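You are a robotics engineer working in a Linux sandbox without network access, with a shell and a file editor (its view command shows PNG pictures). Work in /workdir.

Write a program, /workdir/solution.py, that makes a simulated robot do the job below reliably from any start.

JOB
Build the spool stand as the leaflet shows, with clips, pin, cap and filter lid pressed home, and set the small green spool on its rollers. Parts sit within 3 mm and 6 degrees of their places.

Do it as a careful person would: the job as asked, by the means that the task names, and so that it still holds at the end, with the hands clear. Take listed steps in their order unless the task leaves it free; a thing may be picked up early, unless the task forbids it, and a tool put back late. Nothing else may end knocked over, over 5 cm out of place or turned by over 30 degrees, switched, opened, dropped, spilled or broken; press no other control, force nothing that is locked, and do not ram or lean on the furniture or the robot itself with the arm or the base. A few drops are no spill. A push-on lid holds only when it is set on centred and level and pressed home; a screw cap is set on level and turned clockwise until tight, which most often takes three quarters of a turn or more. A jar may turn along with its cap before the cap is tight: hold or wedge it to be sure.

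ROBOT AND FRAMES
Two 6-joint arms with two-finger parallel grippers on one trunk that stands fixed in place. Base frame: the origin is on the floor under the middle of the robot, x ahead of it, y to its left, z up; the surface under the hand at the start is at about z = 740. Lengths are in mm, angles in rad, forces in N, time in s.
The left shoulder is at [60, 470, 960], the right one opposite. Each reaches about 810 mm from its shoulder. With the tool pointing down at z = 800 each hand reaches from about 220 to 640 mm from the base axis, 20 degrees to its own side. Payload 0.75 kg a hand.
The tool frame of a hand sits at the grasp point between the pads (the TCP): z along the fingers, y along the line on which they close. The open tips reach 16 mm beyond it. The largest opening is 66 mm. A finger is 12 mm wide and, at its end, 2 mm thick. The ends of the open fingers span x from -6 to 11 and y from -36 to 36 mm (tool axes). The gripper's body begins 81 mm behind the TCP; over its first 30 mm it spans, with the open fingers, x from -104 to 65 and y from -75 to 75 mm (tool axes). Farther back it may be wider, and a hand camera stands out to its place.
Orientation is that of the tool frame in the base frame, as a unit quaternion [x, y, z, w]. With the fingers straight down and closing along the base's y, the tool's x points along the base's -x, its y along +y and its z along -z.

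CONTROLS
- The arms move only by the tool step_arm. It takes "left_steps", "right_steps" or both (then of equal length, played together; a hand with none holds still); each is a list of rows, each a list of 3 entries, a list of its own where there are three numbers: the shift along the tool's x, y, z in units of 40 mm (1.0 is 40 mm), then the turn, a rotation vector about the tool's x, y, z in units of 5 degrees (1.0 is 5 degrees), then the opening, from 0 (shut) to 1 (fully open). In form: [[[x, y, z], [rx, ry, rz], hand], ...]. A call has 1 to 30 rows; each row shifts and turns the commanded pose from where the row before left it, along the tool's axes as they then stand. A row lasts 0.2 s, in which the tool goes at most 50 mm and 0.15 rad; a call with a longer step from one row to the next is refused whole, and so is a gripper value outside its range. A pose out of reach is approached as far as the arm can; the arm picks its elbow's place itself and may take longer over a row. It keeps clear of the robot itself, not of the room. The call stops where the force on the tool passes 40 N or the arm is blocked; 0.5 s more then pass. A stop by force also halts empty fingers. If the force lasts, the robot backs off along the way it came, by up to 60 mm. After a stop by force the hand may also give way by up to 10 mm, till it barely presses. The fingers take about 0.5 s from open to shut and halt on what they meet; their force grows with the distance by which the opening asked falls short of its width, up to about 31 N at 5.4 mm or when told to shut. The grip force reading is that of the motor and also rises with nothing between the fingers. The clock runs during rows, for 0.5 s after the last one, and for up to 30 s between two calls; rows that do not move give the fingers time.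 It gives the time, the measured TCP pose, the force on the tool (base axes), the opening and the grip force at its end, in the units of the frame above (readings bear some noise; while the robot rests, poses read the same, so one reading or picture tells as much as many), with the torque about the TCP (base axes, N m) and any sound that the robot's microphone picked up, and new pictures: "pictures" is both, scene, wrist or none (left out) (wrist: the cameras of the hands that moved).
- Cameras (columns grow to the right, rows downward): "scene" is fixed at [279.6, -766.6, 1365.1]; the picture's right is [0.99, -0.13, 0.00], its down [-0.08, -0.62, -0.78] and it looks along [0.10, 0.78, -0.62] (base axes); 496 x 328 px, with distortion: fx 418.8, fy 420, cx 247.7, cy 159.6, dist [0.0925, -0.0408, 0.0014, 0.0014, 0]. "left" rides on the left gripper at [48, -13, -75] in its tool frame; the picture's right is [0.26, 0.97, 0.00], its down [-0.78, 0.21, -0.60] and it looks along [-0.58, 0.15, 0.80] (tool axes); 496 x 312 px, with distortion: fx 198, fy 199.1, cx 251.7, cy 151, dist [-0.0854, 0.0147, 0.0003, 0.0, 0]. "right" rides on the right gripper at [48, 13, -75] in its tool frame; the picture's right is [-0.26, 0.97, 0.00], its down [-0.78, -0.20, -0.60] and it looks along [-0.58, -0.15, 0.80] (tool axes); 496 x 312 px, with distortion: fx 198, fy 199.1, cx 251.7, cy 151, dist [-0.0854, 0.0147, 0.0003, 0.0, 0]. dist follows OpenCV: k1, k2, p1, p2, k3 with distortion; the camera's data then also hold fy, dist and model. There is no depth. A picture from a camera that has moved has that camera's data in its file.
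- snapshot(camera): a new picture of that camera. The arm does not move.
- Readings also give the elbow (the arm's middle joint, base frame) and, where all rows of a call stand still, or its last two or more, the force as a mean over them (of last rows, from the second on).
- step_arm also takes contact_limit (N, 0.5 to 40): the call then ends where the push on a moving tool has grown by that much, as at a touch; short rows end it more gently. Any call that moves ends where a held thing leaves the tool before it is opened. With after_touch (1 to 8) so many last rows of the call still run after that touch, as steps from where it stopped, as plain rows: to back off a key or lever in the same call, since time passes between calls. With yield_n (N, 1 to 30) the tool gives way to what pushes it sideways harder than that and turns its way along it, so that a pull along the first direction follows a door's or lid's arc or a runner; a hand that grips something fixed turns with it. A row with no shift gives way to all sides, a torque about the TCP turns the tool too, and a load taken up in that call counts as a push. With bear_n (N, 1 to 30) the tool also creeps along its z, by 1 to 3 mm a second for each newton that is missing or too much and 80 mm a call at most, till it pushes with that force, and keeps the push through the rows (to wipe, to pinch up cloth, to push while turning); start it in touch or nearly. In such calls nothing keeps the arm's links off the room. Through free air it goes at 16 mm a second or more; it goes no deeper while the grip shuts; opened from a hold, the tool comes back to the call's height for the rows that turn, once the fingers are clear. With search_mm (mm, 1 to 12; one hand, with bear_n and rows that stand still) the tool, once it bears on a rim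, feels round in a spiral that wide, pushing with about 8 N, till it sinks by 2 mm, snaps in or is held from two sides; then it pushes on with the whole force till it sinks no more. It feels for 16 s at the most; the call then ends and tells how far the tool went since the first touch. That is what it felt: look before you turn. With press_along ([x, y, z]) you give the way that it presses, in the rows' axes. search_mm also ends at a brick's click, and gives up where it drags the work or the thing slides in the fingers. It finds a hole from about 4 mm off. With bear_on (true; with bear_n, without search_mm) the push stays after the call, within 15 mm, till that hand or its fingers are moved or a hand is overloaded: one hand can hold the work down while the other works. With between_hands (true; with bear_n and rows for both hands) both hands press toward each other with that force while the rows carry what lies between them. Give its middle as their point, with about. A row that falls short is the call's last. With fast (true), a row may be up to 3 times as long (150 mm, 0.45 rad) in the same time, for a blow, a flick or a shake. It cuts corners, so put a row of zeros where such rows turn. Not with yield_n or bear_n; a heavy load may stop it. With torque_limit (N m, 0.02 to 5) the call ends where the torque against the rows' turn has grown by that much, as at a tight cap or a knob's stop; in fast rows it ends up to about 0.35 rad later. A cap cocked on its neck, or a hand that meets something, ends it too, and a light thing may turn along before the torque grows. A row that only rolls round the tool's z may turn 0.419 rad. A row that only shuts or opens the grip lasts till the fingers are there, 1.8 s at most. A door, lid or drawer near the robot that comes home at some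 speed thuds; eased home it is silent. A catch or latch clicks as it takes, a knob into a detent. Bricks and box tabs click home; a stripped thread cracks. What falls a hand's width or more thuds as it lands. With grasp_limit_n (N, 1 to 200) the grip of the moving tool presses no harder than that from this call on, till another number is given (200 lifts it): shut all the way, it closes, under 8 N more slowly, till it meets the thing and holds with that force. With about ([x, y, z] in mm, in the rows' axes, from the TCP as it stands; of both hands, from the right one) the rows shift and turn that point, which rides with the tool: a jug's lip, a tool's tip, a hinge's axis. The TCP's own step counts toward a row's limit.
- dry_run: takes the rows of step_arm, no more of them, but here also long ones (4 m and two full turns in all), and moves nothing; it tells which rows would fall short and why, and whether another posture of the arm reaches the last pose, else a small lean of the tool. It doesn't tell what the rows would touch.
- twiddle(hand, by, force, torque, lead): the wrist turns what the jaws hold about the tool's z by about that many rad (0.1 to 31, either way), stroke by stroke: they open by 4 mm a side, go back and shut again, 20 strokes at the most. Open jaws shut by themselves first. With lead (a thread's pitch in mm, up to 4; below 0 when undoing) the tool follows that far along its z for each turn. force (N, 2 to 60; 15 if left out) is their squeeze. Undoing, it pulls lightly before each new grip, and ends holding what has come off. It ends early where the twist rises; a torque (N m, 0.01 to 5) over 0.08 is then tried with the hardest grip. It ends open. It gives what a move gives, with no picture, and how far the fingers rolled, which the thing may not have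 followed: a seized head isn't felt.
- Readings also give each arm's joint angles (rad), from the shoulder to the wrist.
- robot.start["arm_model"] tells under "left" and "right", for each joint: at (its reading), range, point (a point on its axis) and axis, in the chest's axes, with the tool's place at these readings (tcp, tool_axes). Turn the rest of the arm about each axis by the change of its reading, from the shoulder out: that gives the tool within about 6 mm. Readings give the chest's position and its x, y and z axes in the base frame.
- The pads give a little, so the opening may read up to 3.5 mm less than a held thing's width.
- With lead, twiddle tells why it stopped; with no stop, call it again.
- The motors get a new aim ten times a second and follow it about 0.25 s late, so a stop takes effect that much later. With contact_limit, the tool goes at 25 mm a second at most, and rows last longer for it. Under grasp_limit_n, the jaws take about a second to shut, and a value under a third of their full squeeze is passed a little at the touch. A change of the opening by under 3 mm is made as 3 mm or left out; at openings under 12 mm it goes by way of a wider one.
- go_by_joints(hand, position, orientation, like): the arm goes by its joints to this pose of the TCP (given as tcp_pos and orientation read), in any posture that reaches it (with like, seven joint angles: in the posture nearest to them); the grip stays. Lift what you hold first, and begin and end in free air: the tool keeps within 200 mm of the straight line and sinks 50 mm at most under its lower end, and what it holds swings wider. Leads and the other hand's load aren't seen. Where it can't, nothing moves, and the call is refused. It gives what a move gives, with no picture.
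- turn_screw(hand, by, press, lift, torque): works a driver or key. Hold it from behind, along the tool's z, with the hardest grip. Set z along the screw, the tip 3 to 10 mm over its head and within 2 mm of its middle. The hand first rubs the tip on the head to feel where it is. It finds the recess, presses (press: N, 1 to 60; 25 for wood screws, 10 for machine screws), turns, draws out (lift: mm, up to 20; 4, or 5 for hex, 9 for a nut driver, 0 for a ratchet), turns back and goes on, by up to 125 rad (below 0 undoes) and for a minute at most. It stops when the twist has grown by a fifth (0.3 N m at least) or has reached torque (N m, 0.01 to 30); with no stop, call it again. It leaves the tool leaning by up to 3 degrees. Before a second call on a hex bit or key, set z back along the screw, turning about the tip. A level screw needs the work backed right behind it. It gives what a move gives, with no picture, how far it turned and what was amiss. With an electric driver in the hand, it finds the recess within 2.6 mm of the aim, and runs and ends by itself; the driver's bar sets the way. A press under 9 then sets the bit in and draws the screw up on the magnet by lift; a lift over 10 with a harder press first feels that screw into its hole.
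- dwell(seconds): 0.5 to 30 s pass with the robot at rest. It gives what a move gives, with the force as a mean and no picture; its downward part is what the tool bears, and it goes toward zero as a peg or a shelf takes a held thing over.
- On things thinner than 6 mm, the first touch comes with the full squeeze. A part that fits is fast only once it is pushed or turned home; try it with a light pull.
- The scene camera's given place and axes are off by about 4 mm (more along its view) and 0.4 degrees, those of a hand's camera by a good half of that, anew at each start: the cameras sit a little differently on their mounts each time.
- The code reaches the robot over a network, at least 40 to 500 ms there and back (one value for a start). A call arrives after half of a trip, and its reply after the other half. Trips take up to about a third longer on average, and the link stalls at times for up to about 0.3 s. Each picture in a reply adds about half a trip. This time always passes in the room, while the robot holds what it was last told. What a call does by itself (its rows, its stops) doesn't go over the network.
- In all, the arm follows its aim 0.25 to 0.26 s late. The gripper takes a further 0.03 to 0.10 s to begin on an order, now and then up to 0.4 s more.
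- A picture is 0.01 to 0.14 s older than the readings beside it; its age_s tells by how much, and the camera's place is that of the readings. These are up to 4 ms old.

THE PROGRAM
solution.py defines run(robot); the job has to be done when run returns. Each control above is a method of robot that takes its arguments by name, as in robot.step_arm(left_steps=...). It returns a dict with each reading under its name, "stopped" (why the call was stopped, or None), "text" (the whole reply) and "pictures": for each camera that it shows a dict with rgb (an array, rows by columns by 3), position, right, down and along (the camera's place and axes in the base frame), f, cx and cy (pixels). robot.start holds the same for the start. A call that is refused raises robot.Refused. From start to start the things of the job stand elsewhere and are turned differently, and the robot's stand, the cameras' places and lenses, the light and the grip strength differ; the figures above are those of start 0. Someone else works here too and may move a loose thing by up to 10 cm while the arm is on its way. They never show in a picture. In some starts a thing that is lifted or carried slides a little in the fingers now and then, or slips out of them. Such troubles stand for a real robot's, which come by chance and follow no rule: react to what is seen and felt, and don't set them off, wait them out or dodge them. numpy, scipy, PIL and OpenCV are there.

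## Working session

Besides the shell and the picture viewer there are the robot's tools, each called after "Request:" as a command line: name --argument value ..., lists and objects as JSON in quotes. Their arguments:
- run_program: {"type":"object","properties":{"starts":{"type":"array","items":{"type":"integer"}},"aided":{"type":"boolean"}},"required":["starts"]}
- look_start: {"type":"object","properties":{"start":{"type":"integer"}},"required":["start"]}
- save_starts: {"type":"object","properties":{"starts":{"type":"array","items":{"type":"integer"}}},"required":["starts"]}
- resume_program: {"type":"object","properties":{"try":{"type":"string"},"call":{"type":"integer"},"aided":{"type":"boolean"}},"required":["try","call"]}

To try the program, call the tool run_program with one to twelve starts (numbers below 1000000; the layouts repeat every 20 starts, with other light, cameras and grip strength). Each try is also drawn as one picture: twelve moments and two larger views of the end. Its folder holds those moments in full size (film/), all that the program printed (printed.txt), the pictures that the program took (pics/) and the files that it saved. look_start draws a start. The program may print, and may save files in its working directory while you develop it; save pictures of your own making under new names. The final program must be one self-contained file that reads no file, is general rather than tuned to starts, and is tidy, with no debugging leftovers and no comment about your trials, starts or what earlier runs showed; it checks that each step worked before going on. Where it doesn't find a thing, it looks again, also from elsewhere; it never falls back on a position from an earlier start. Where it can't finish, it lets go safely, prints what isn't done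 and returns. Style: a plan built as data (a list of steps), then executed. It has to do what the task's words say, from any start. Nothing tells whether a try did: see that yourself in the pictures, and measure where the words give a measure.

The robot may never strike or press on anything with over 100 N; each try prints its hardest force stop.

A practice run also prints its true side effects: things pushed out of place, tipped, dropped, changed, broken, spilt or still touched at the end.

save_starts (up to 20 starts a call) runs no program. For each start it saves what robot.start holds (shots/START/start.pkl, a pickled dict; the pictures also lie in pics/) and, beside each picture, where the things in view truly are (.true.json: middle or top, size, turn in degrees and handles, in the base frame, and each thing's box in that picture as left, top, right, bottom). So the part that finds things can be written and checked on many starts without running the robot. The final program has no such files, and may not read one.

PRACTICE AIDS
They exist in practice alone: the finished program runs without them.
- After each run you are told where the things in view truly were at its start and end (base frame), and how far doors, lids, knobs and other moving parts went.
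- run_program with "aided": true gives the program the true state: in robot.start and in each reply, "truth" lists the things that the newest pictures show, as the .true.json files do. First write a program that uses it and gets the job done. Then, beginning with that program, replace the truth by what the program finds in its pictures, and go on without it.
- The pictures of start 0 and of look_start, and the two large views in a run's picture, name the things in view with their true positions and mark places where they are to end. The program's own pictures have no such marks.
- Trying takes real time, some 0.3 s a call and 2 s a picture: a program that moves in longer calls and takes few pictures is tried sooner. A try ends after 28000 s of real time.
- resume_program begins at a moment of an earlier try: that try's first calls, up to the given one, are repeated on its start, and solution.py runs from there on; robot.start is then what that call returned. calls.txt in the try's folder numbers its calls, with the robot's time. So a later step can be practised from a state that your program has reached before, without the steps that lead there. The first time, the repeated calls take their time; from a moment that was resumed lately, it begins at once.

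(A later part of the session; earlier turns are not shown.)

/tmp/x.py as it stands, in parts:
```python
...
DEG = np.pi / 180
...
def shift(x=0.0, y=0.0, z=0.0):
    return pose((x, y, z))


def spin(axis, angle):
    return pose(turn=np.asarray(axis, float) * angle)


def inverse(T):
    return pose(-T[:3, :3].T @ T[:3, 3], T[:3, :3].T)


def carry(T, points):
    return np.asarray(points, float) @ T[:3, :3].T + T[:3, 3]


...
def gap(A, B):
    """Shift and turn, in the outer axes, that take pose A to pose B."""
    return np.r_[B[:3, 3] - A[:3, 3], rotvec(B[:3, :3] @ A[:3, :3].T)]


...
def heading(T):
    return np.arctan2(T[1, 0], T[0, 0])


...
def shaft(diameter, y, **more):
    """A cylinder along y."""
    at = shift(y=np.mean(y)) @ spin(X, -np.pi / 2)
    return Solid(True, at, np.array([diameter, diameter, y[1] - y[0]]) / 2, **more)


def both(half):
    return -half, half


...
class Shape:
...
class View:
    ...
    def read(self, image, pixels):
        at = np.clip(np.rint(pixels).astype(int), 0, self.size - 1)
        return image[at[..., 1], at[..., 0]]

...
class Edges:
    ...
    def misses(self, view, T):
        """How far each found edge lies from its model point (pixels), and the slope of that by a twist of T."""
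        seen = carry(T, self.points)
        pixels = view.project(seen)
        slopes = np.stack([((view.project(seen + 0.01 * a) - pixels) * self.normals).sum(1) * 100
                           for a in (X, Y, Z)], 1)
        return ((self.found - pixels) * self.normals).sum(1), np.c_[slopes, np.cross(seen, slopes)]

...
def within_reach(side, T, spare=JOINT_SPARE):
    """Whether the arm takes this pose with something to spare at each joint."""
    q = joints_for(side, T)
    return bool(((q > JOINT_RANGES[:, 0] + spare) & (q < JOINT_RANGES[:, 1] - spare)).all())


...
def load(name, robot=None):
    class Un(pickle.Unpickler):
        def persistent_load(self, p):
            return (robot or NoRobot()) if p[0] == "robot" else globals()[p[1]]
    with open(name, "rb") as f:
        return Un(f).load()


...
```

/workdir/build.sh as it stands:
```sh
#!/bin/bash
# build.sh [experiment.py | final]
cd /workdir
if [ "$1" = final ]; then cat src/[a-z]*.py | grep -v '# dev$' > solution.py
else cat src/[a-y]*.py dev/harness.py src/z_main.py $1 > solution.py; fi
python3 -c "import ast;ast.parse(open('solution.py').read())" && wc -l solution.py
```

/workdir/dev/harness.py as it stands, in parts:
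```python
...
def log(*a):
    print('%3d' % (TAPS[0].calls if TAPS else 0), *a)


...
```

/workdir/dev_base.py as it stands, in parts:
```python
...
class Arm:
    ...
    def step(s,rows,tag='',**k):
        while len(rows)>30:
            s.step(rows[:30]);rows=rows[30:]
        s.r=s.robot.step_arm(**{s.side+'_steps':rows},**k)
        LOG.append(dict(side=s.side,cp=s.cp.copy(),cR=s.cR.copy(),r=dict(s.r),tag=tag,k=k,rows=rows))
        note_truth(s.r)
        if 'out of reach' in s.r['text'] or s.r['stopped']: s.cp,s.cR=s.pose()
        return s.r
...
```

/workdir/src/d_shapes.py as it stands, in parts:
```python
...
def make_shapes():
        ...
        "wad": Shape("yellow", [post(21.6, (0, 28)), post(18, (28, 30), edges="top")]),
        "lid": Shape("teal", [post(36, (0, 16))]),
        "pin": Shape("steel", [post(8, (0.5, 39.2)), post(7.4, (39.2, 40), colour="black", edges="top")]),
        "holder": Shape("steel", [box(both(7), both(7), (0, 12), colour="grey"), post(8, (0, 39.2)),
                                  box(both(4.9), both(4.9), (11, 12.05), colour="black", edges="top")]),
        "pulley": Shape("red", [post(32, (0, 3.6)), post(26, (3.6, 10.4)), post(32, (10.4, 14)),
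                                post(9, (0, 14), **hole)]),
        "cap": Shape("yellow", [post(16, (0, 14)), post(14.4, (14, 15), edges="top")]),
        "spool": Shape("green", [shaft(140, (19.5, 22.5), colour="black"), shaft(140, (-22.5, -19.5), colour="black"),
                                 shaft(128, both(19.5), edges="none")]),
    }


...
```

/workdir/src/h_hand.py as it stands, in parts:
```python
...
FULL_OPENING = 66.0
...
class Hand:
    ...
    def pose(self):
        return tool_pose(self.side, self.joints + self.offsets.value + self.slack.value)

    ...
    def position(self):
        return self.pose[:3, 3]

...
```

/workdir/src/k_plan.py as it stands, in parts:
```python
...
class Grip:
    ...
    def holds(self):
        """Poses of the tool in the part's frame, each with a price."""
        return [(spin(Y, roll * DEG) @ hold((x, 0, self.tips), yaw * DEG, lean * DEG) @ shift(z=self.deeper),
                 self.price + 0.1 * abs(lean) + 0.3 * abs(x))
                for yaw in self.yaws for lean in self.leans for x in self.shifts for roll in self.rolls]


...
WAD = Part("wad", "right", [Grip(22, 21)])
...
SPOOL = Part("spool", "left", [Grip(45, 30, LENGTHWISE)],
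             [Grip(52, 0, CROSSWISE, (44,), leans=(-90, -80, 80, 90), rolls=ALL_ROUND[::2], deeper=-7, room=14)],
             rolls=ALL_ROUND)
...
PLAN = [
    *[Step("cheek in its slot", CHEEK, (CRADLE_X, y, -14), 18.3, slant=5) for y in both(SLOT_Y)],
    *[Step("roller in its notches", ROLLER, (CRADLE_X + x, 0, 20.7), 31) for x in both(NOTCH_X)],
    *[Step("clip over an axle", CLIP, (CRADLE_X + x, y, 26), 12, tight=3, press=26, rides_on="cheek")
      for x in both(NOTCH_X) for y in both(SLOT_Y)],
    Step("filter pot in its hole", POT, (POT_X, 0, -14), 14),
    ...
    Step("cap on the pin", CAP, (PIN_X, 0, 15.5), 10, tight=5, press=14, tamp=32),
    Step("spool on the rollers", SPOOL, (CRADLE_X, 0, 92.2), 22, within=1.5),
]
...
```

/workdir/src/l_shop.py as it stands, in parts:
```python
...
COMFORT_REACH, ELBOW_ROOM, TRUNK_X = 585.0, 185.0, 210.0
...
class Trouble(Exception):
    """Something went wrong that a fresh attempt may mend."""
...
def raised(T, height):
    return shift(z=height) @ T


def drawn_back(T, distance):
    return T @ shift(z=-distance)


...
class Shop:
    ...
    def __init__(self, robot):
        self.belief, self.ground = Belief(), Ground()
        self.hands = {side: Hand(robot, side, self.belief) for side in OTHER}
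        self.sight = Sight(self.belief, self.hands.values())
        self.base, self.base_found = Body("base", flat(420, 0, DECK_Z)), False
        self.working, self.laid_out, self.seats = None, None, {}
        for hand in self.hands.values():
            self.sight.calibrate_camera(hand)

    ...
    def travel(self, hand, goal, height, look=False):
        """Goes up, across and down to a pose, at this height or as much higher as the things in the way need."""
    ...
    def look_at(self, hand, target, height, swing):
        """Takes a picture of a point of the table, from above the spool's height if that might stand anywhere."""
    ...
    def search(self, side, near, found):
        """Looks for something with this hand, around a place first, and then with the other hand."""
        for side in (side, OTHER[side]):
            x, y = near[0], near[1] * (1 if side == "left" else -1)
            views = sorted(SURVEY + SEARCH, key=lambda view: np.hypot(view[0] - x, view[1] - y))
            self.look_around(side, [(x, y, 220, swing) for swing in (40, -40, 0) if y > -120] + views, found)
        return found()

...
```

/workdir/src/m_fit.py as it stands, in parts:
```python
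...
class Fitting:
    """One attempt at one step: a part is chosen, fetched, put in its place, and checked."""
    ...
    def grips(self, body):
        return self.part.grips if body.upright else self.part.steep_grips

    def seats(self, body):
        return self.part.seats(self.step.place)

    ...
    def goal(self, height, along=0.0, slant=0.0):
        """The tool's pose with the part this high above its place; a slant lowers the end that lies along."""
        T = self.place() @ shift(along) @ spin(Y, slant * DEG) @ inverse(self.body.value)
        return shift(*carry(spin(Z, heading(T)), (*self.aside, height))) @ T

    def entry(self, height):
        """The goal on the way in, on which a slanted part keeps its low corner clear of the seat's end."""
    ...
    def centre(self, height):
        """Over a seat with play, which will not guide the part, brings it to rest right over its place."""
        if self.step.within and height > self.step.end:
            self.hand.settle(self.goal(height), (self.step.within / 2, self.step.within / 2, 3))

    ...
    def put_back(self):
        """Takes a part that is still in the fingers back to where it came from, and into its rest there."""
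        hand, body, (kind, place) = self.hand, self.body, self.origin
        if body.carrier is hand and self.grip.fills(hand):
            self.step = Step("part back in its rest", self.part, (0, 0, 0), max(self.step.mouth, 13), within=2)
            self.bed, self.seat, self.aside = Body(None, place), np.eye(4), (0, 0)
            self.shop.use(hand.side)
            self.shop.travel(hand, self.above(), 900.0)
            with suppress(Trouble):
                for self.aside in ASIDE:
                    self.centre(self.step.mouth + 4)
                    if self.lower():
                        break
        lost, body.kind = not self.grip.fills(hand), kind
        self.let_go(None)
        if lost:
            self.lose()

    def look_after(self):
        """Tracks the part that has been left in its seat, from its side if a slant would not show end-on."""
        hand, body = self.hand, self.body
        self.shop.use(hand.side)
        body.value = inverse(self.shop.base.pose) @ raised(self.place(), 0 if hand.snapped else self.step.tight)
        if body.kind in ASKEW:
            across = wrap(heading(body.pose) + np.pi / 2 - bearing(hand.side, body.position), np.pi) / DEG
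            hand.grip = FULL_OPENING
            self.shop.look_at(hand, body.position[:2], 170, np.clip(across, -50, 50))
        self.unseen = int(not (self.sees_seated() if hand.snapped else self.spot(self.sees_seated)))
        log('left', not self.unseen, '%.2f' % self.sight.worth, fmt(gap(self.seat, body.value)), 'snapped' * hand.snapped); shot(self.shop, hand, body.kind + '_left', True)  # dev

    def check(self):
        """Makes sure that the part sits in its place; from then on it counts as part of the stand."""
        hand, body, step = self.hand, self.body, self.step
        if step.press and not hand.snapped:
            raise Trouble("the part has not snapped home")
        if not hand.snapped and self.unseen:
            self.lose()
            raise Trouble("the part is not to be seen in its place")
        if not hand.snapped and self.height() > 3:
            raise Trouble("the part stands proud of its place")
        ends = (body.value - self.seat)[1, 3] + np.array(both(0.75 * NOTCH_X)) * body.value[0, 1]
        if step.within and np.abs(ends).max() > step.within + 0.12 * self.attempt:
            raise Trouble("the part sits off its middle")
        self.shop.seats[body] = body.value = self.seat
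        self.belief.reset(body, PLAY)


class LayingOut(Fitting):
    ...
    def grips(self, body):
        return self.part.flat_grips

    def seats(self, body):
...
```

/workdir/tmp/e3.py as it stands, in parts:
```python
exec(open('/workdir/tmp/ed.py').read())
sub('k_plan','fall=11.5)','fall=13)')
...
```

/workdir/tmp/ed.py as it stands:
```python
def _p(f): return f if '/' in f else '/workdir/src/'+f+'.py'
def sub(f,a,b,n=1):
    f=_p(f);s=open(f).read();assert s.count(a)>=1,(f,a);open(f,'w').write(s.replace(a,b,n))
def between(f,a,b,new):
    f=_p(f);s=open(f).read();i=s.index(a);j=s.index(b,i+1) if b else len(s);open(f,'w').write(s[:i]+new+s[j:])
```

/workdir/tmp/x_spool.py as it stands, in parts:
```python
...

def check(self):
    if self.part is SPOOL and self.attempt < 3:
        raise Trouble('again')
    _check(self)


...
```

```bash
cd /workdir && python3 - <<'E'
exec(open('/workdir/tmp/ed.py').read())
sub('d_shapes','''        "spool": Shape("green", [shaft(140, (19.5, 22.5), colour="black"), shaft(140, (-22.5, -19.5), colour="black"),
                                 shaft(128, both(19.5), edges="none")]),
''','''        "spool": Shape("green", [shaft(139.5, (19.3, 23), colour="black"), shaft(139.5, (-23, -19.3), colour="black"),
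                                 shaft(131, both(19.3), edges="none")]),
''')
sub('k_plan','22, within=1.5)','22, within=1.8)')
sub('l_shop','''        self.working, self.laid_out, self.seats = None, None, {}
''','''        self.working, self.laid_out, self.seats, self.misses = None, None, {}, Counter()
''')
sub('m_fit','''        T = self.place() @ shift(along) @ spin(Y, slant * DEG) @ inverse(self.body.value)
        return shift(*carry(spin(Z, heading(T)), (*self.aside, height))) @ T
''','''        T = self.place() @ shift(along) @ spin(Y, slant * DEG) @ inverse(self.body.value)
        miss = self.shop.misses[self.step, self.hand] * self.bed.pose[:3, 1]
        return shift(*carry(spin(Z, heading(T)), (*self.aside, height)) - miss) @ T
''')
sub('m_fit','''(self.step.within / 2, self.step.within / 2, 3))''','''(0.4 * self.step.within, 0.4 * self.step.within, 3))''')
sub('m_fit','''max(self.step.mouth, 13), within=2)''','''max(self.step.mouth, 13), within=2.5)''')
sub('m_fit','''            self.shop.look_at(hand, body.position[:2], 170, np.clip(across, -50, 50))
''','''            self.shop.look_at(hand, body.position[:2], 170, np.clip(across, -50, 50))
        elif self.step.within:
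            self.look_squarely()
''')
sub('m_fit','''    def check(self):
''','''    def look_squarely(self):
        """Takes a picture from the part's middle plane, so that both its sides show alike."""
        hand, place = self.hand, self.shop.base.pose @ shift(*self.step.place)
        views = [raised(drawn_back(place @ held, 45), 40) @ shift(30, -hand.camera.value[1, 3])
                 for held, _ in self.part.grips[0].holds()]
        view = min((T for T in views if within_reach(hand.side, T) and T[0, 3] > TRUNK_X - 15),
                   key=lambda T: np.linalg.norm(gap(hand.pose, T)[3:]), default=hand.pose)
        hand.grip = FULL_OPENING
        self.shop.travel(hand, view, view[2, 3], look=True)

    def check(self):
''')
sub('m_fit','''        if step.within and np.abs(ends).max() > step.within + 0.12 * self.attempt:
''','''        if step.within and np.abs(ends).max() > step.within + 0.08 * self.attempt:
            self.shop.misses[step, hand] += 0.7 * np.clip(ends.mean(), -3, 3) * (np.ptp(ends) < 2)
''')
E
cat > tmp/x_spool2.py <<'E'



_check = Fitting.check
PLAN[:] = [s for s in PLAN if s.part is not WAD]


def check(self):
    if self.part is SPOOL:
        log('CHECK', self.attempt, self.shop.misses[self.step, self.hand])
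    _check(self)
    if self.part is SPOOL and self.attempt < 3:
        self.shop.seats.pop(self.body)
        raise Trouble('again')


Fitting.check = check
E
./build.sh tmp/x_spool2.py; cat dev/harness.py | head -80; ls runs | tail -30
```

```text
2448 solution.py


# ================================================================ DEV HARNESS
import io, pickle, time, traceback, os
np.set_printoptions(suppress=True, precision=1, linewidth=170)


TAPS = []
REPLIES = []


class Tap:
    def __init__(self, robot, calls=0):
        self._robot, self.calls, self.pics, self.last = robot, calls, 0, robot.start
        TAPS[:] = [self]

    def __getattr__(self, name):
        f = getattr(self._robot, name)
        if name not in ("step_arm", "dwell", "go_by_joints", "snapshot", "dry_run", "twiddle"):
            return f

        def call(*a, **k):
            self.calls += 1
            r = f(*a, **k)
            self.last = r
            REPLIES.append((self.calls, name, k, r))
            self.pics += len(r.get("pictures") or {})
            return r
        return call


class Pk(pickle.Pickler):
    def persistent_id(self, o):
        if isinstance(o, Tap) or type(o).__name__ == 'NoRobot':
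            return ("robot", "")
        if isinstance(o, type) and globals().get(o.__name__) is o and o.__module__ == __name__:
            return ("cls", o.__name__)
        return None


class NoRobot:
    calls = 0


def dump(obj, name):
    with open(name, "wb") as f:
        Pk(f, 4).dump(obj)


def load(name, robot=None):
    class Un(pickle.Unpickler):
        def persistent_load(self, p):
            return (robot or NoRobot()) if p[0] == "robot" else globals()[p[1]]
    with open(name, "rb") as f:
        return Un(f).load()


def _view_state(v):
    d = dict(v.__dict__)
    d["light"] = np.float16(d["light"])
    return d


def _view_restore(v, d):
    v.__dict__.update(d)
    v.light = np.float32(v.light)


View.__getstate__, View.__setstate__ = _view_state, _view_restore
Hand.__getstate__ = lambda h: {**h.__dict__, "reply": {k: v for k, v in h.reply.items() if k != "pictures"}}


def draw(hand, sightings, scale=2, hidden=True):
    v = hand.view
    im = (np.clip(v.light, 0, 1) ** (1 / 2.4) * 255).astype(np.uint8)[..., ::-1].copy()
    im = cv2.resize(im, None, fx=scale, fy=scale, interpolation=cv2.INTER_CUBIC)
    for b, e in sightings:
        T = inverse(hand.camera.pose) @ b.pose
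        px = v.project(carry(T, e.points))
        good = (np.abs(e.misses(v, T)[0]) < 1) & (e.strength > 0.1) if e.strength is not None else np.ones(len(px), bool)
081_start583
081_start585
081_start586
081_start588
081_start590
081_start591
082_start600
082_start601
082_start602
082_start603
082_start604
082_start605
082_start606
082_start607
082_start608
082_start609
082_start610
082_start611
083_start601
083_start605
083_start609
083_start612
083_start613
083_start614
083_start615
083_start617
tmp_start
tmp_start25
tmp_start29
tmp_start31
```

Request:
run_program --starts '[601,605,609,612,613,614,615,617]' --aided true

```text
start 601: the program ran to its end; ended at 578 s after 325 calls; force stops 0; side effects: none; picture: runs/084_start601/film.png
truly, at the start (base frame, mm): spool stand base middle [476.0, 100.0, 750.0], turned -74.0 degrees; side cheek middle [331.0, 474.0, 770.0], turned -85.0 degrees; spool roller middle [359.0, 387.0, 758.0], turned -85.0 degrees; side cheek middle [391.0, 479.0, 770.0], turned -85.0 degrees; spool roller middle [364.0, 333.0, 758.0], turned -85.0 degrees; filter pot middle [389.0, -148.0, 761.0], turned -75.0 degrees; filter wad middle [407.0, -215.0, 759.0], turned -75.0 degrees; guide pulley middle [480.0, -195.0, 751.0], turned -75.0 degrees; small green spool middle [480.0, 434.0, 814.0], turned -85.0 degrees; axle clip middle [315.0, -163.0, 756.0], turned -75.0 degrees; axle clip middle [330.0, -216.0, 756.0], turned -75.0 degrees; axle clip middle [344.0, -269.0, 756.0], turned -75.0 degrees; axle clip middle [359.0, -322.0, 756.0], turned -75.0 degrees; filter lid middle [427.0, -287.0, 752.0], turned -75.0 degrees; pulley pin middle [461.0, -128.0, 764.0], turned -75.0 degrees; pin cap middle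 [500.0, -267.0, 751.0], turned -75.0 degrees
truly, at the end (base frame, mm): spool stand base middle [375.0, 16.0, 750.0], turned -24.0 degrees; side cheek middle [318.0, 4.0, 772.0], turned -24.0 degrees; side cheek middle [345.0, 66.0, 772.0], turned 156.0 degrees; filter pot middle [422.0, -5.0, 763.0], turned -65.0 degrees; filter wad middle [406.0, -216.0, 759.0], turned -74.0 degrees; guide pulley middle [467.0, -25.0, 767.0], turned 75.0 degrees; small green spool middle [332.0, 35.0, 851.0], turned -24.0 degrees; axle clip middle [353.0, -11.0, 798.0], turned 156.0 degrees; axle clip middle [283.0, 20.0, 798.0], turned -24.0 degrees; axle clip middle [311.0, 82.0, 798.0], turned -24.0 degrees; axle clip middle [380.0, 51.0, 798.0], turned -24.0 degrees; filter lid middle [422.0, -5.0, 782.0], turned -54.0 degrees; pin cap middle [467.0, -25.0, 783.0], turned -40.0 degrees; spool stand parts tray middle [421.0, 428.0, 746.0], turned -85.0 degrees; spool stand fittings tray middle [414.0, -225.0, 748.0], turned -74.0 degrees

start 605: the program ran to its end; ended at 766 s after 359 calls; force stops 0; side effects: none; picture: runs/084_start605/film.png
truly, at the start (base frame, mm): spool stand base middle [409.0, 137.0, 750.0], turned -95.0 degrees; side cheek middle [311.0, 520.0, 770.0], turned -86.0 degrees; spool roller middle [337.0, 432.0, 758.0], turned -86.0 degrees; side cheek middle [371.0, 524.0, 770.0], turned -86.0 degrees; spool roller middle [341.0, 378.0, 758.0], turned -86.0 degrees; filter pot middle [420.0, -88.0, 761.0], turned -87.0 degrees; filter wad middle [424.0, -158.0, 759.0], turned -87.0 degrees; guide pulley middle [498.0, -154.0, 751.0], turned -87.0 degrees; small green spool middle [460.0, 476.0, 814.0], turned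 -86.0 degrees; axle clip middle [345.0, -87.0, 756.0], turned -87.0 degrees; axle clip middle [348.0, -142.0, 756.0], turned -87.0 degrees; axle clip middle [350.0, -197.0, 756.0], turned -87.0 degrees; axle clip middle [353.0, -252.0, 756.0], turned -87.0 degrees; filter lid middle [427.0, -233.0, 752.0], turned -87.0 degrees; pulley pin middle [495.0, -84.0, 764.0], turned -87.0 degrees; pin cap middle [502.0, -229.0, 751.0], turned -87.0 degrees
truly, at the end (base frame, mm): spool stand base middle [363.0, 11.0, 750.0], turned -2.0 degrees; side cheek middle [315.0, -21.0, 772.0], turned 178.0 degrees; spool roller middle [278.0, 16.0, 780.0], turned -2.0 degrees; filter pot middle [415.0, 10.0, 763.0], turned -80.0 degrees; filter wad middle [421.0, -163.0, 759.0], turned -87.0 degrees; guide pulley middle [464.0, 7.0, 767.0], turned -86.0 degrees; small green spool middle [316.0, 13.0, 851.0], turned -2.0 degrees; axle clip middle [280.0, 48.0, 798.0], turned 178.0 degrees; axle clip middle [353.0, -23.0, 798.0], turned 178.0 degrees; axle clip middle [277.0, -20.0, 798.0], turned 177.0 degrees; filter lid middle [415.0, 10.0, 782.0], turned -92.0 degrees; pin cap middle [464.0, 7.0, 783.0], turned -51.0 degrees; spool stand parts tray middle [400.0, 471.0, 746.0], turned -86.0 degrees; spool stand fittings tray middle [427.0, -173.0, 748.0], turned -87.0 degrees

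start 609: the program ran to its end; ended at 750 s after 352 calls; force stops 0; side effects: none; picture: runs/084_start609/film.png
truly, at the start (base frame, mm): spool stand base middle [422.0, 25.0, 750.0], turned 23.0 degrees; side cheek middle [312.0, 371.0, 770.0], turned -88.0 degrees; spool roller middle [334.0, 282.0, 758.0], turned -88.0 degrees; side cheek middle [372.0, 372.0, 770.0], turned -88.0 degrees; spool roller middle [336.0, 227.0, 758.0], turned -88.0 degrees; filter pot middle [395.0, -167.0, 761.0], turned -92.0 degrees; filter wad middle [393.0, -237.0, 759.0], turned -92.0 degrees; guide pulley middle [468.0, -239.0, 751.0], turned -92.0 degrees; small green spool middle [458.0, 321.0, 814.0], turned -88.0 degrees; axle clip middle [320.0, -159.0, 756.0], turned -92.0 degrees; axle clip middle [318.0, -214.0, 756.0], turned -92.0 degrees; axle clip middle [317.0, -269.0, 756.0], turned -92.0 degrees; axle clip middle [315.0, -324.0, 756.0], turned -92.0 degrees; filter lid middle [390.0, -312.0, 752.0], turned -92.0 degrees; pulley pin middle [470.0, -169.0, 764.0], turned -92.0 degrees; pin cap middle [465.0, -314.0, 751.0], turned -92.0 degrees
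truly, at the end (base frame, mm): spool stand base middle [374.0, -29.0, 750.0], turned -24.0 degrees; side cheek middle [317.0, -41.0, 772.0], turned -24.0 degrees; spool roller middle [296.0, 6.0, 780.0], turned -23.0 degrees; side cheek middle [344.0, 21.0, 772.0], turned 156.0 degrees; spool roller middle [366.0, -25.0, 780.0], turned 157.0 degrees; filter pot middle [422.0, -49.0, 763.0], turned -84.0 degrees; filter wad middle [392.0, -237.0, 759.0], turned -92.0 degrees; guide pulley middle [467.0, -68.0, 767.0], turned -90.0 degrees; small green spool middle [331.0, -8.0, 851.0], turned -23.0 degrees; axle clip middle [379.0, 6.0, 798.0], turned 156.0 degrees; axle clip middle [310.0, 37.0, 798.0], turned 156.0 degrees; axle clip middle [352.0, -56.0, 798.0], turned 155.0 degrees; axle clip middle [283.0, -26.0, 798.0], turned 156.0 degrees; filter lid middle [422.0, -49.0, 782.0], turned -59.0 degrees; pin cap middle [467.0, -69.0, 783.0], turned -80.0 degrees; spool stand parts tray middle [398.0, 318.0, 746.0], turned -88.0 degrees

start 612: the program ran to its end; ended at 874 s after 387 calls; force stops 0; side effects: none; picture: runs/084_start612/film.png
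truly, at the start (base frame, mm): spool stand base middle [341.0, -16.0, 750.0], turned -98.0 degrees; side cheek middle [348.0, 395.0, 770.0], turned -103.0 degrees; spool roller middle [347.0, 304.0, 758.0], turned -103.0 degrees; side cheek middle [406.0, 382.0, 770.0], turned -103.0 degrees; spool roller middle [335.0, 251.0, 758.0], turned -103.0 degrees; filter pot middle [424.0, -245.0, 761.0], turned -105.0 degrees; filter wad middle [406.0, -312.0, 759.0], turned -105.0 degrees; guide pulley middle [478.0, -332.0, 751.0], turned -105.0 degrees; small green spool middle [477.0, 311.0, 814.0], turned -103.0 degrees; axle clip middle [353.0, -220.0, 756.0], turned -105.0 degrees; axle clip middle [339.0, -273.0, 756.0], turned -105.0 degrees; axle clip middle [324.0, -327.0, 756.0], turned -105.0 degrees; axle clip middle [310.0, -380.0, 756.0], turned -105.0 degrees; filter lid middle [387.0, -385.0, 752.0], turned -105.0 degrees; pulley pin middle [497.0, -264.0, 764.0], turned -105.0 degrees; pin cap middle [459.0, -404.0, 751.0], turned -105.0 degrees
truly, at the end (base frame, mm): spool stand base middle [378.0, -18.0, 750.0], turned -37.0 degrees; side cheek middle [319.0, -17.0, 772.0], turned -37.0 degrees; spool roller middle [371.0, -13.0, 780.0], turned 143.0 degrees; filter pot middle [419.0, -49.0, 763.0], turned -96.0 degrees; filter wad middle [441.0, -256.0, 759.0], turned -104.0 degrees; guide pulley middle [458.0, -78.0, 767.0], turned -116.0 degrees; small green spool middle [339.0, 9.0, 851.0], turned -37.0 degrees; axle clip middle [329.0, 60.0, 798.0], turned 143.0 degrees; axle clip middle [289.0, 5.0, 798.0], turned -39.0 degrees; axle clip middle [350.0, -40.0, 798.0], turned -37.0 degrees; filter lid middle [419.0, -49.0, 782.0],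 turned -64.0 degrees; pin cap middle [459.0, -78.0, 783.0], turned -71.0 degrees; spool stand fittings tray middle [406.0, -324.0, 748.0], turned -104.0 degrees; spool stand parts tray middle [419.0, 323.0, 746.0], turned -103.0 degrees

start 613: the program ran to its end; ended at 802 s after 340 calls; force stops 0; side effects: none; picture: runs/084_start613/film.png
truly, at the start (base frame, mm): spool stand base middle [405.0, -4.0, 750.0], turned -166.0 degrees; side cheek middle [320.0, 395.0, 770.0], turned -94.0 degrees; spool roller middle [333.0, 305.0, 758.0], turned -94.0 degrees; side cheek middle [380.0, 391.0, 770.0], turned -94.0 degrees; spool roller middle [329.0, 250.0, 758.0], turned -94.0 degrees; filter pot middle [420.0, -166.0, 761.0], turned -94.0 degrees; filter wad middle [415.0, -236.0, 759.0], turned -94.0 degrees; guide pulley middle [490.0, -242.0, 751.0], turned -94.0 degrees; small green spool middle [460.0, 331.0, 814.0], turned -94.0 degrees; axle clip middle [346.0, -156.0, 756.0], turned -94.0 degrees; axle clip middle [342.0, -211.0, 756.0], turned -94.0 degrees; axle clip middle [338.0, -266.0, 756.0], turned -94.0 degrees; axle clip middle [334.0, -320.0, 756.0], turned -94.0 degrees; filter lid middle [409.0, -311.0, 752.0], turned -94.0 degrees; pulley pin middle [495.0, -172.0, 764.0], turned -94.0 degrees; pin cap middle [484.0, -317.0, 751.0], turned -94.0 degrees
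truly, at the end (base frame, mm): spool stand base middle [385.0, -25.0, 750.0], turned -27.0 degrees; side cheek middle [327.0, -33.0, 772.0], turned -27.0 degrees; spool roller middle [308.0, 15.0, 780.0], turned -27.0 degrees; spool roller middle [376.0, -21.0, 780.0], turned 153.0 degrees; filter pot middle [431.0, -48.0, 763.0], turned -75.0 degrees; filter wad middle [413.0, -238.0, 759.0], turned -94.0 degrees; guide pulley middle [474.0, -71.0, 767.0], turned -100.0 degrees; small green spool middle [343.0, -2.0, 851.0], turned -27.0 degrees; axle clip middle [324.0, 44.0, 798.0], turned -26.0 degrees; axle clip middle [361.0, -51.0, 798.0], turned 153.0 degrees; axle clip middle [293.0, -16.0, 798.0], turned 154.0 degrees; filter lid middle [431.0, -48.0, 782.0], turned -65.0 degrees; pin cap middle [474.0, -71.0, 783.0], turned -60.0 degrees; spool stand parts tray middle [400.0, 334.0, 746.0], turned -94.0 degrees; spool stand fittings tray middle [418.0, -248.0, 748.0], turned -94.0 degrees

start 614: the program ran to its end; ended at 784 s after 383 calls; force stops 0; side effects: none; picture: runs/084_start614/film.png
truly, at the start (base frame, mm): spool stand base middle [344.0, 90.0, 750.0], turned 96.0 degrees; side cheek middle [329.0, 452.0, 770.0], turned -89.0 degrees; spool roller middle [351.0, 364.0, 758.0], turned -89.0 degrees; side cheek middle [389.0, 454.0, 770.0], turned -89.0 degrees; spool roller middle [352.0, 309.0, 758.0], turned -89.0 degrees; filter pot middle [400.0, -157.0, 761.0], turned -87.0 degrees; filter wad middle [404.0, -227.0, 759.0], turned -87.0 degrees; guide pulley middle [479.0, -222.0, 751.0], turned -87.0 degrees; small green spool middle [475.0, 402.0, 814.0], turned -89.0 degrees; axle clip middle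 [325.0, -156.0, 756.0], turned -87.0 degrees; axle clip middle [328.0, -211.0, 756.0], turned -87.0 degrees; axle clip middle [332.0, -266.0, 756.0], turned -87.0 degrees; axle clip middle [335.0, -321.0, 756.0], turned -87.0 degrees; filter lid middle [409.0, -302.0, 752.0], turned -87.0 degrees; pulley pin middle [475.0, -152.0, 764.0], turned -87.0 degrees; pin cap middle [484.0, -297.0, 751.0], turned -87.0 degrees
truly, at the end (base frame, mm): spool stand base middle [362.0, -31.0, 750.0], turned -16.0 degrees; side cheek middle [307.0, -50.0, 772.0], turned -16.0 degrees; spool roller middle [279.0, -6.0, 780.0], turned -16.0 degrees; side cheek middle [325.0, 15.0, 772.0], turned 164.0 degrees; spool roller middle [353.0, -27.0, 780.0], turned 164.0 degrees; filter pot middle [411.0, -45.0, 763.0], turned -77.0 degrees; filter wad middle [402.0, -231.0, 759.0], turned -87.0 degrees; guide pulley middle [459.0, -58.0, 767.0], turned -103.0 degrees; small green spool middle [316.0, -17.0, 851.0], turned -16.0 degrees; axle clip middle [362.0, 5.0, 798.0], turned 163.0 degrees; axle clip middle [289.0, 26.0, 798.0], turned 164.0 degrees; axle clip middle [343.0, -61.0, 798.0], turned 164.0 degrees; axle clip middle [270.0, -40.0, 798.0], turned 164.0 degrees; filter lid middle [411.0, -45.0, 782.0], turned -73.0 degrees; pin cap middle [459.0, -58.0, 783.0], turned -68.0 degrees; spool stand parts tray middle [415.0, 399.0, 746.0], turned -89.0 degrees

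start 615: the program ran to its end; ended at 758 s after 379 calls; force stops 0; side effects: none; picture: runs/084_start615/film.png
truly, at the start (base frame, mm): spool stand base middle [466.0, 52.0, 750.0], turned -74.0 degrees; side cheek middle [360.0, 396.0, 770.0], turned -95.0 degrees; spool roller middle [373.0, 305.0, 758.0], turned -95.0 degrees; side cheek middle [420.0, 391.0, 770.0], turned -95.0 degrees; spool roller middle [368.0, 251.0, 758.0], turned -95.0 degrees; filter pot middle [479.0, -203.0, 761.0], turned -106.0 degrees; filter wad middle [459.0, -270.0, 759.0], turned -106.0 degrees; guide pulley middle [531.0, -291.0, 751.0], turned -106.0 degrees; small green spool middle [500.0, 330.0, 814.0], turned -95.0 degrees; axle clip middle [408.0, -177.0, 756.0], turned -106.0 degrees; axle clip middle [393.0, -230.0, 756.0], turned -106.0 degrees; axle clip middle [378.0, -283.0, 756.0], turned -106.0 degrees; axle clip middle [362.0, -336.0, 756.0], turned -106.0 degrees; filter lid middle [439.0, -342.0, 752.0], turned -106.0 degrees; pin cap middle [511.0, -363.0, 751.0], turned -106.0 degrees; spool stand fittings tray middle [461.0, -281.0, 748.0], turned -106.0 degrees
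truly, at the end (base frame, mm): spool stand base middle [420.0, -23.0, 750.0], turned -34.0 degrees; side cheek middle [362.0, -24.0, 772.0], turned -34.0 degrees; spool roller middle [349.0, 25.0, 780.0], turned -34.0 degrees; side cheek middle [400.0, 32.0, 772.0], turned -34.0 degrees; spool roller middle [413.0, -18.0, 780.0], turned 146.0 degrees; filter pot middle [463.0, -51.0, 763.0], turned -97.0 degrees; filter wad middle [458.0, -272.0, 759.0], turned -106.0 degrees; guide pulley middle [503.0, -79.0, 767.0], turned -163.0 degrees; small green spool middle [382.0, 5.0, 851.0], turned -34.0 degrees; axle clip middle [393.0, -46.0, 798.0], turned 146.0 degrees; axle clip middle [331.0, -3.0, 798.0], turned -35.0 degrees; axle clip middle [369.0, 53.0, 798.0], turned -34.0 degrees; axle clip middle [432.0, 11.0, 798.0], turned -34.0 degrees; filter lid middle [463.0, -51.0, 782.0], turned -79.0 degrees; pin cap middle [503.0, -79.0, 783.0], turned -79.0 degrees; spool stand parts tray middle [440.0, 334.0, 746.0], turned -95.0 degrees

start 617: the program ran to its end; ended at 667 s after 341 calls; force stops 0; side effects: none; picture: runs/084_start617/film.png
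truly, at the start (base frame, mm): spool stand base middle [396.0, 18.0, 750.0], turned -140.0 degrees; side cheek middle [321.0, 359.0, 770.0], turned -80.0 degrees; spool roller middle [356.0, 274.0, 758.0], turned -80.0 degrees; side cheek middle [381.0, 369.0, 770.0], turned -80.0 degrees; spool roller middle [366.0, 220.0, 758.0], turned -80.0 degrees; filter pot middle [425.0, -254.0, 761.0], turned -102.0 degrees; filter wad middle [409.0, -322.0, 759.0], turned -102.0 degrees; guide pulley middle [483.0, -338.0, 751.0], turned -102.0 degrees; small green spool middle [473.0, 331.0, 814.0], turned -80.0 degrees; axle clip middle [352.0, -233.0, 756.0], turned -102.0 degrees; axle clip middle [341.0, -286.0, 756.0], turned -102.0 degrees; axle clip middle [329.0, -340.0, 756.0], turned -102.0 degrees; axle clip middle [317.0, -394.0, 756.0], turned -102.0 degrees; filter lid middle [393.0, -395.0, 752.0], turned -102.0 degrees; pulley pin middle [498.0, -270.0, 764.0], turned -102.0 degrees; pin cap middle [466.0, -412.0, 751.0], turned -102.0 degrees
truly, at the end (base frame, mm): spool stand base middle [320.0, -46.0, 750.0], turned -104.0 degrees; side cheek middle [364.0, -7.0, 772.0], turned -104.0 degrees; spool roller middle [340.0, 38.0, 780.0], turned 76.0 degrees; side cheek middle [298.0, 8.0, 772.0], turned 76.0 degrees; spool roller middle [323.0, -37.0, 780.0], turned -104.0 degrees; filter pot middle [308.0, -96.0, 763.0], turned -84.0 degrees; filter wad middle [410.0, -322.0, 759.0], turned -102.0 degrees; guide pulley middle [296.0, -144.0, 767.0], turned -70.0 degrees; small green spool middle [333.0, 0.0, 851.0], turned -103.0 degrees; axle clip middle [373.0, 29.0, 798.0], turned -103.0 degrees; axle clip middle [307.0, 45.0, 798.0], turned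 -104.0 degrees; axle clip middle [355.0, -44.0, 798.0], turned -106.0 degrees; axle clip middle [289.0, -29.0, 798.0], turned -104.0 degrees; filter lid middle [308.0, -96.0, 782.0], turned -48.0 degrees; pin cap middle [296.0, -144.0, 783.0], turned -51.0 degrees; spool stand parts tray middle [414.0, 320.0, 746.0], turned -81.0 degrees
```

```bash
cd /workdir && cat > tmp/sp2.py <<'E'
import sys,glob,pickle,re,numpy as np
E=[];P=[]
for tag in sys.argv[1:]:
  for d in sorted(glob.glob(f'runs/{tag}_start*')):
    R=pickle.load(open(d+'/replies.pkl','rb'))
    by={it[0]:it[3] for it in R[1:]}
    L=open(d+'/printed.txt').read().splitlines()
    for i,l in enumerate(L):
        if 'attempt' in l and 'again' not in l: print('   ',d[5:],l)
        if 'CHECK' not in l: continue
        left=L[i-1]; c=int(re.search(r'\d+',left).group())
        t=by[c]['truth']; t=t if isinstance(t,list) else t.get('things',t)
        try:
            b=[x for x in t if x['name']=='spool stand base'][0]; s=[x for x in t if x['name']=='small green spool'][0]
        except IndexError: print(d,'not in view',left); continue
        a=np.radians(b['yaw']); dd=np.array(s['centre'])-b['centre']
        p=np.array([dd[0]*np.cos(a)+dd[1]*np.sin(a),-dd[0]*np.sin(a)+dd[1]*np.cos(a)])
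        print(d[5:],'true x %.1f y %.1f yaw %.0f'%(p[0]+47.5,p[1],(s['yaw']-b['yaw']+90)%180-90),'|',left.strip(),'|',l.split('CHECK')[1])
E
python3 tmp/sp2.py 084
```

```text
084_start601 true x 1.0 y 1.2 yaw 0 | 287 left True 1.00 [-0.0 1.6 -0.1 | -0.0 0.0 0.2] |  1 0
084_start601 true x -0.3 y 1.7 yaw 0 | 304 left True 0.95 [-0.3 1.7 -0.1 | -0.2 0.0 0.2] |  2 0
084_start601 true x 0.5 y -0.1 yaw 0 | 323 left True 0.97 [-0.1 0.2 -0.2 | -0.1 0.0 0.1] |  3 0
    084_start605 roller in its notches, attempt 1: the part is not in the fingers
084_start605 true x 0.4 y 2.4 yaw 0 | 318 left True 0.97 [-0.2 2.2 -0.0 | 0.1 0.0 -0.1] |  1 0
    084_start605 spool on the rollers, attempt 1: the part sits off its middle
084_start605 true x 0.5 y -0.6 yaw 0 | 337 left True 0.75 [0.4 -1.6 0.1 | -0.0 -0.0 -0.3] |  2 1.5122452976437775
084_start605 true x 0.5 y 0.4 yaw 0 | 357 left True 0.98 [-0.2 0.0 -0.4 | 0.0 0.0 -0.0] |  3 1.5122452976437775
084_start609 true x 0.1 y 0.8 yaw 1 | 301 left True 0.97 [-0.3 0.4 -0.4 | 0.0 0.0 0.1] |  1 0
084_start609 true x 0.1 y 0.8 yaw 1 | 328 left True 0.99 [0.0 0.8 0.1 | -0.1 -0.0 0.0] |  2 0
084_start609 true x -0.3 y 1.7 yaw 1 | 350 left True 0.96 [-0.1 1.6 0.1 | -0.1 0.0 0.0] |  3 0
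084_start612 true x 0.3 y -0.5 yaw 0 | 318 left True 1.00 [-0.2 0.6 -0.5 | 0.1 0.0 0.2] |  1 0
084_start612 true x 0.5 y 0.9 yaw 0 | 339 left True 0.96 [-0.4 1.3 -0.3 | 0.1 0.1 -0.1] |  2 0
084_start612 true x -1.7 y 0.5 yaw -4 | 368 left True 1.00 [-1.2 3.7 -0.5 | -1.3 0.1 0.2] |  3 0
    084_start612 spool on the rollers, attempt 3: the part sits off its middle
084_start612 true x 0.1 y -1.9 yaw 0 | 385 left True 0.98 [-0.2 -0.8 -0.2 | 0.0 0.0 -0.2] |  4 2.0999999999999996
084_start613 true x -0.8 y 0.1 yaw 0 | 294 left True 0.98 [-0.2 -0.5 -0.1 | 0.0 0.0 0.2] |  1 0
084_start613 true x -0.8 y 0.1 yaw 0 | 316 left True 0.96 [0.2 -0.7 -0.1 | 0.1 -0.0 0.0] |  2 0
084_start613 true x -0.4 y 1.4 yaw 0 | 338 left True 0.96 [0.0 0.4 -0.2 | 0.1 -0.0 -0.0] |  3 0
084_start614 true x 0.1 y 2.0 yaw 0 | 333 left True 0.99 [-0.4 0.8 -0.5 | 0.2 0.1 0.2] |  1 0
084_start614 true x -0.6 y 0.8 yaw 0 | 357 left True 1.00 [-0.6 0.1 -0.5 | 0.1 0.1 -0.0] |  2 0
084_start614 true x -0.6 y 0.8 yaw 0 | 381 left True 0.98 [-0.8 0.4 -0.4 | 0.0 0.1 -0.0] |  3 0
    084_start615 roller in its notches, attempt 1: the part is not as it was
084_start615 true x 0.3 y 2.0 yaw 0 | 317 left True 0.91 [0.3 0.7 -0.2 | -0.2 -0.0 -0.6] |  1 0
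084_start615 true x -0.5 y 1.4 yaw 0 | 345 left True 0.99 [0.3 0.9 -0.2 | -0.1 -0.1 -0.0] |  2 0
084_start615 true x 0.3 y 2.0 yaw 0 | 377 left True 0.99 [0.6 1.2 0.0 | -0.1 -0.1 -0.1] |  3 0
084_start617 true x -0.5 y -1.7 yaw 1 | 294 left True 1.00 [-0.2 -1.7 -0.5 | -0.0 0.0 0.1] |  1 0
084_start617 true x 0.2 y -0.5 yaw 1 | 320 left True 1.00 [0.5 -0.4 -0.2 | -0.1 -0.1 -0.1] |  2 0
084_start617 true x -0.3 y 1.5 yaw 1 | 339 left True 0.96 [0.3 1.8 -0.1 | -0.0 -0.0 0.3] |  3 0
```

```bash
cd /workdir && ls runs/084_start612 | grep -i spool | tail -20; grep -n -A16 "^ *34[0-9] == spool" runs/084_start612/printed.txt | head -60; sed -n 80,140p dev/harness.py
```

```text
v0357_spool_seat.jpg
v0357_spool_seat.pkl
v0358_spool_seat.jpg
v0358_spool_seat.pkl
v0368_spool_left.jpg
v0368_spool_left.pkl
v0370_spool_hover.jpg
v0370_spool_hover.pkl
v0371_spool_around.jpg
v0371_spool_around.pkl
v0374_spool_shut.jpg
v0374_spool_shut.pkl
v0376_spool_load.jpg
v0376_spool_load.pkl
v0376_spool_seat.jpg
v0376_spool_seat.pkl
v0377_spool_seat.jpg
v0377_spool_seat.pkl
v0385_spool_left.jpg
v0385_spool_left.pkl
249:340 == spool on the rollers left price 1 lean 0/0
250-341 hover True 0.90 [0.0 1.0 -1.1 | -0.2 0.2 -0.3]
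251-342 around True 0.96 [-1.1 -1.1 11.8 | -1.1 -0.5 -0.0]
252-346 shut 44.8 25.1 True 0.89 [0.2 0.2 0.2 | 1.2 -0.6 0.5]
253-348 base unseen 0.00
254-349 watch True -9 0.83 
255-350 seat 1.00 [1.5 5.3 49.0 | 0.1 0.5 3.6]
256-350 load 0.83 [0.3 0.7 -0.4 | -0.8 0.3 -0.3]
257-351 seat 0.00 [-0.3 3.6 28.0 | 0.4 0.2 0.2]
258-355 aim [-0.2 -1.1 26.5 | -0.2 -0.0 0.0]
259-356 try 18.5 [0.8 -0.5 21.1 | -0.1 -0.2 -0.1] [ 3.2 -5.4  7.4] 
260-357 seat 0.00 [0.0 0.6 50.2 | 0.3 0.1 -0.1]
261-357 load 0.91 [1.1 0.4 0.5 | -0.6 1.4 -0.1]
262-358 seat 1.00 [1.3 0.2 28.1 | 0.3 0.2 -0.2]
263-359 aim [-0.7 0.0 27.7 | 0.1 -0.0 -0.1]
264-360 try 18.5 [1.3 -0.4 18.4 | -0.3 -0.0 0.2] [-3.   3.6 -1.5] 
265-364 try 2.5 [-0.5 -0.1 0.3 | 0.1 0.3 -0.0] [ 5.1 -8.6  8.2] 
        good = (np.abs(e.misses(v, T)[0]) < 1) & (e.strength > 0.1) if e.strength is not None else np.ones(len(px), bool)
        for p, g in zip(px, good):
            cv2.circle(im, tuple(int(a) for a in np.rint(((p + 0.5) * scale - 0.5) * 8)), 6, (0, 255, 0) if g else (0, 0, 255), -1, cv2.LINE_AA, 3)
    return im[::-1, ::-1].copy()


def overlay(sight, hand, scale=2, bodies=None):
    out = []
    sight.mask_fingers(hand)
    for b in (sight.bodies if bodies is None else bodies):
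        placed = sight.placed(hand, b)
        if carry(placed[0][1], b.shape.middle)[2] > 10:
            e = visible_edges(hand.view, placed, 0)
            if len(e.points) > 1:
                e.search(hand.view, placed[0][1], 2)
                out.append((b, e))
    return draw(hand, out, scale)


def shot(shop, hand, tag, state=False):
    if hand.view is None:
        return
    name = "v%04d_%s" % (hand.robot.calls, tag)
    cv2.imwrite(name + ".jpg", overlay(shop.sight, hand), [cv2.IMWRITE_JPEG_QUALITY, 88])
    if state:
        shots, shop.ground.shots = shop.ground.shots, []
        dump(shop, name + ".pkl")
        shop.ground.shots = shots


def fmt(g):
    return "[%.1f %.1f %.1f | %.1f %.1f %.1f]" % (*g[:3], *(np.asarray(g[3:]) / DEG))


def raw(hand, tag):
    cv2.imwrite("r%04d_%s.png" % (hand.robot.calls, tag), hand.reply["pictures"][hand.side]["rgb"][::-1, ::-1, 2::-1])


def resume(robot, path):
    robot = Tap(robot, int(''.join(c for c in os.path.basename(path) if c.isdigit())[:4]))
    return robot, load('/workdir/runs/' + path, robot)


def notes(hand):
    return ' / '.join(l for l in hand.reply['text'].split('\n') if not l.startswith(('left_', 'right_', 'chest', 'time_s')) and 'joints allow' not in l and 'picture' not in l and 'stops so far' not in l)


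LOG = []
_send = Hand.send


def _logged_send(self, commands, look=False, **options):
    ok = _send(self, commands, look, **options)
    r = self.reply
    LOG.append(dict(call=self.robot.calls, side=self.side, command=self.command, reading=self.reading, force=self.force, pose=self.pose,
                    torque=np.array(r[self.side + "_torque"]), notes=notes(self), options=options, t=r["time_s"], ok=ok, last=commands[-1]))
    return ok


Hand.send = _logged_send
```

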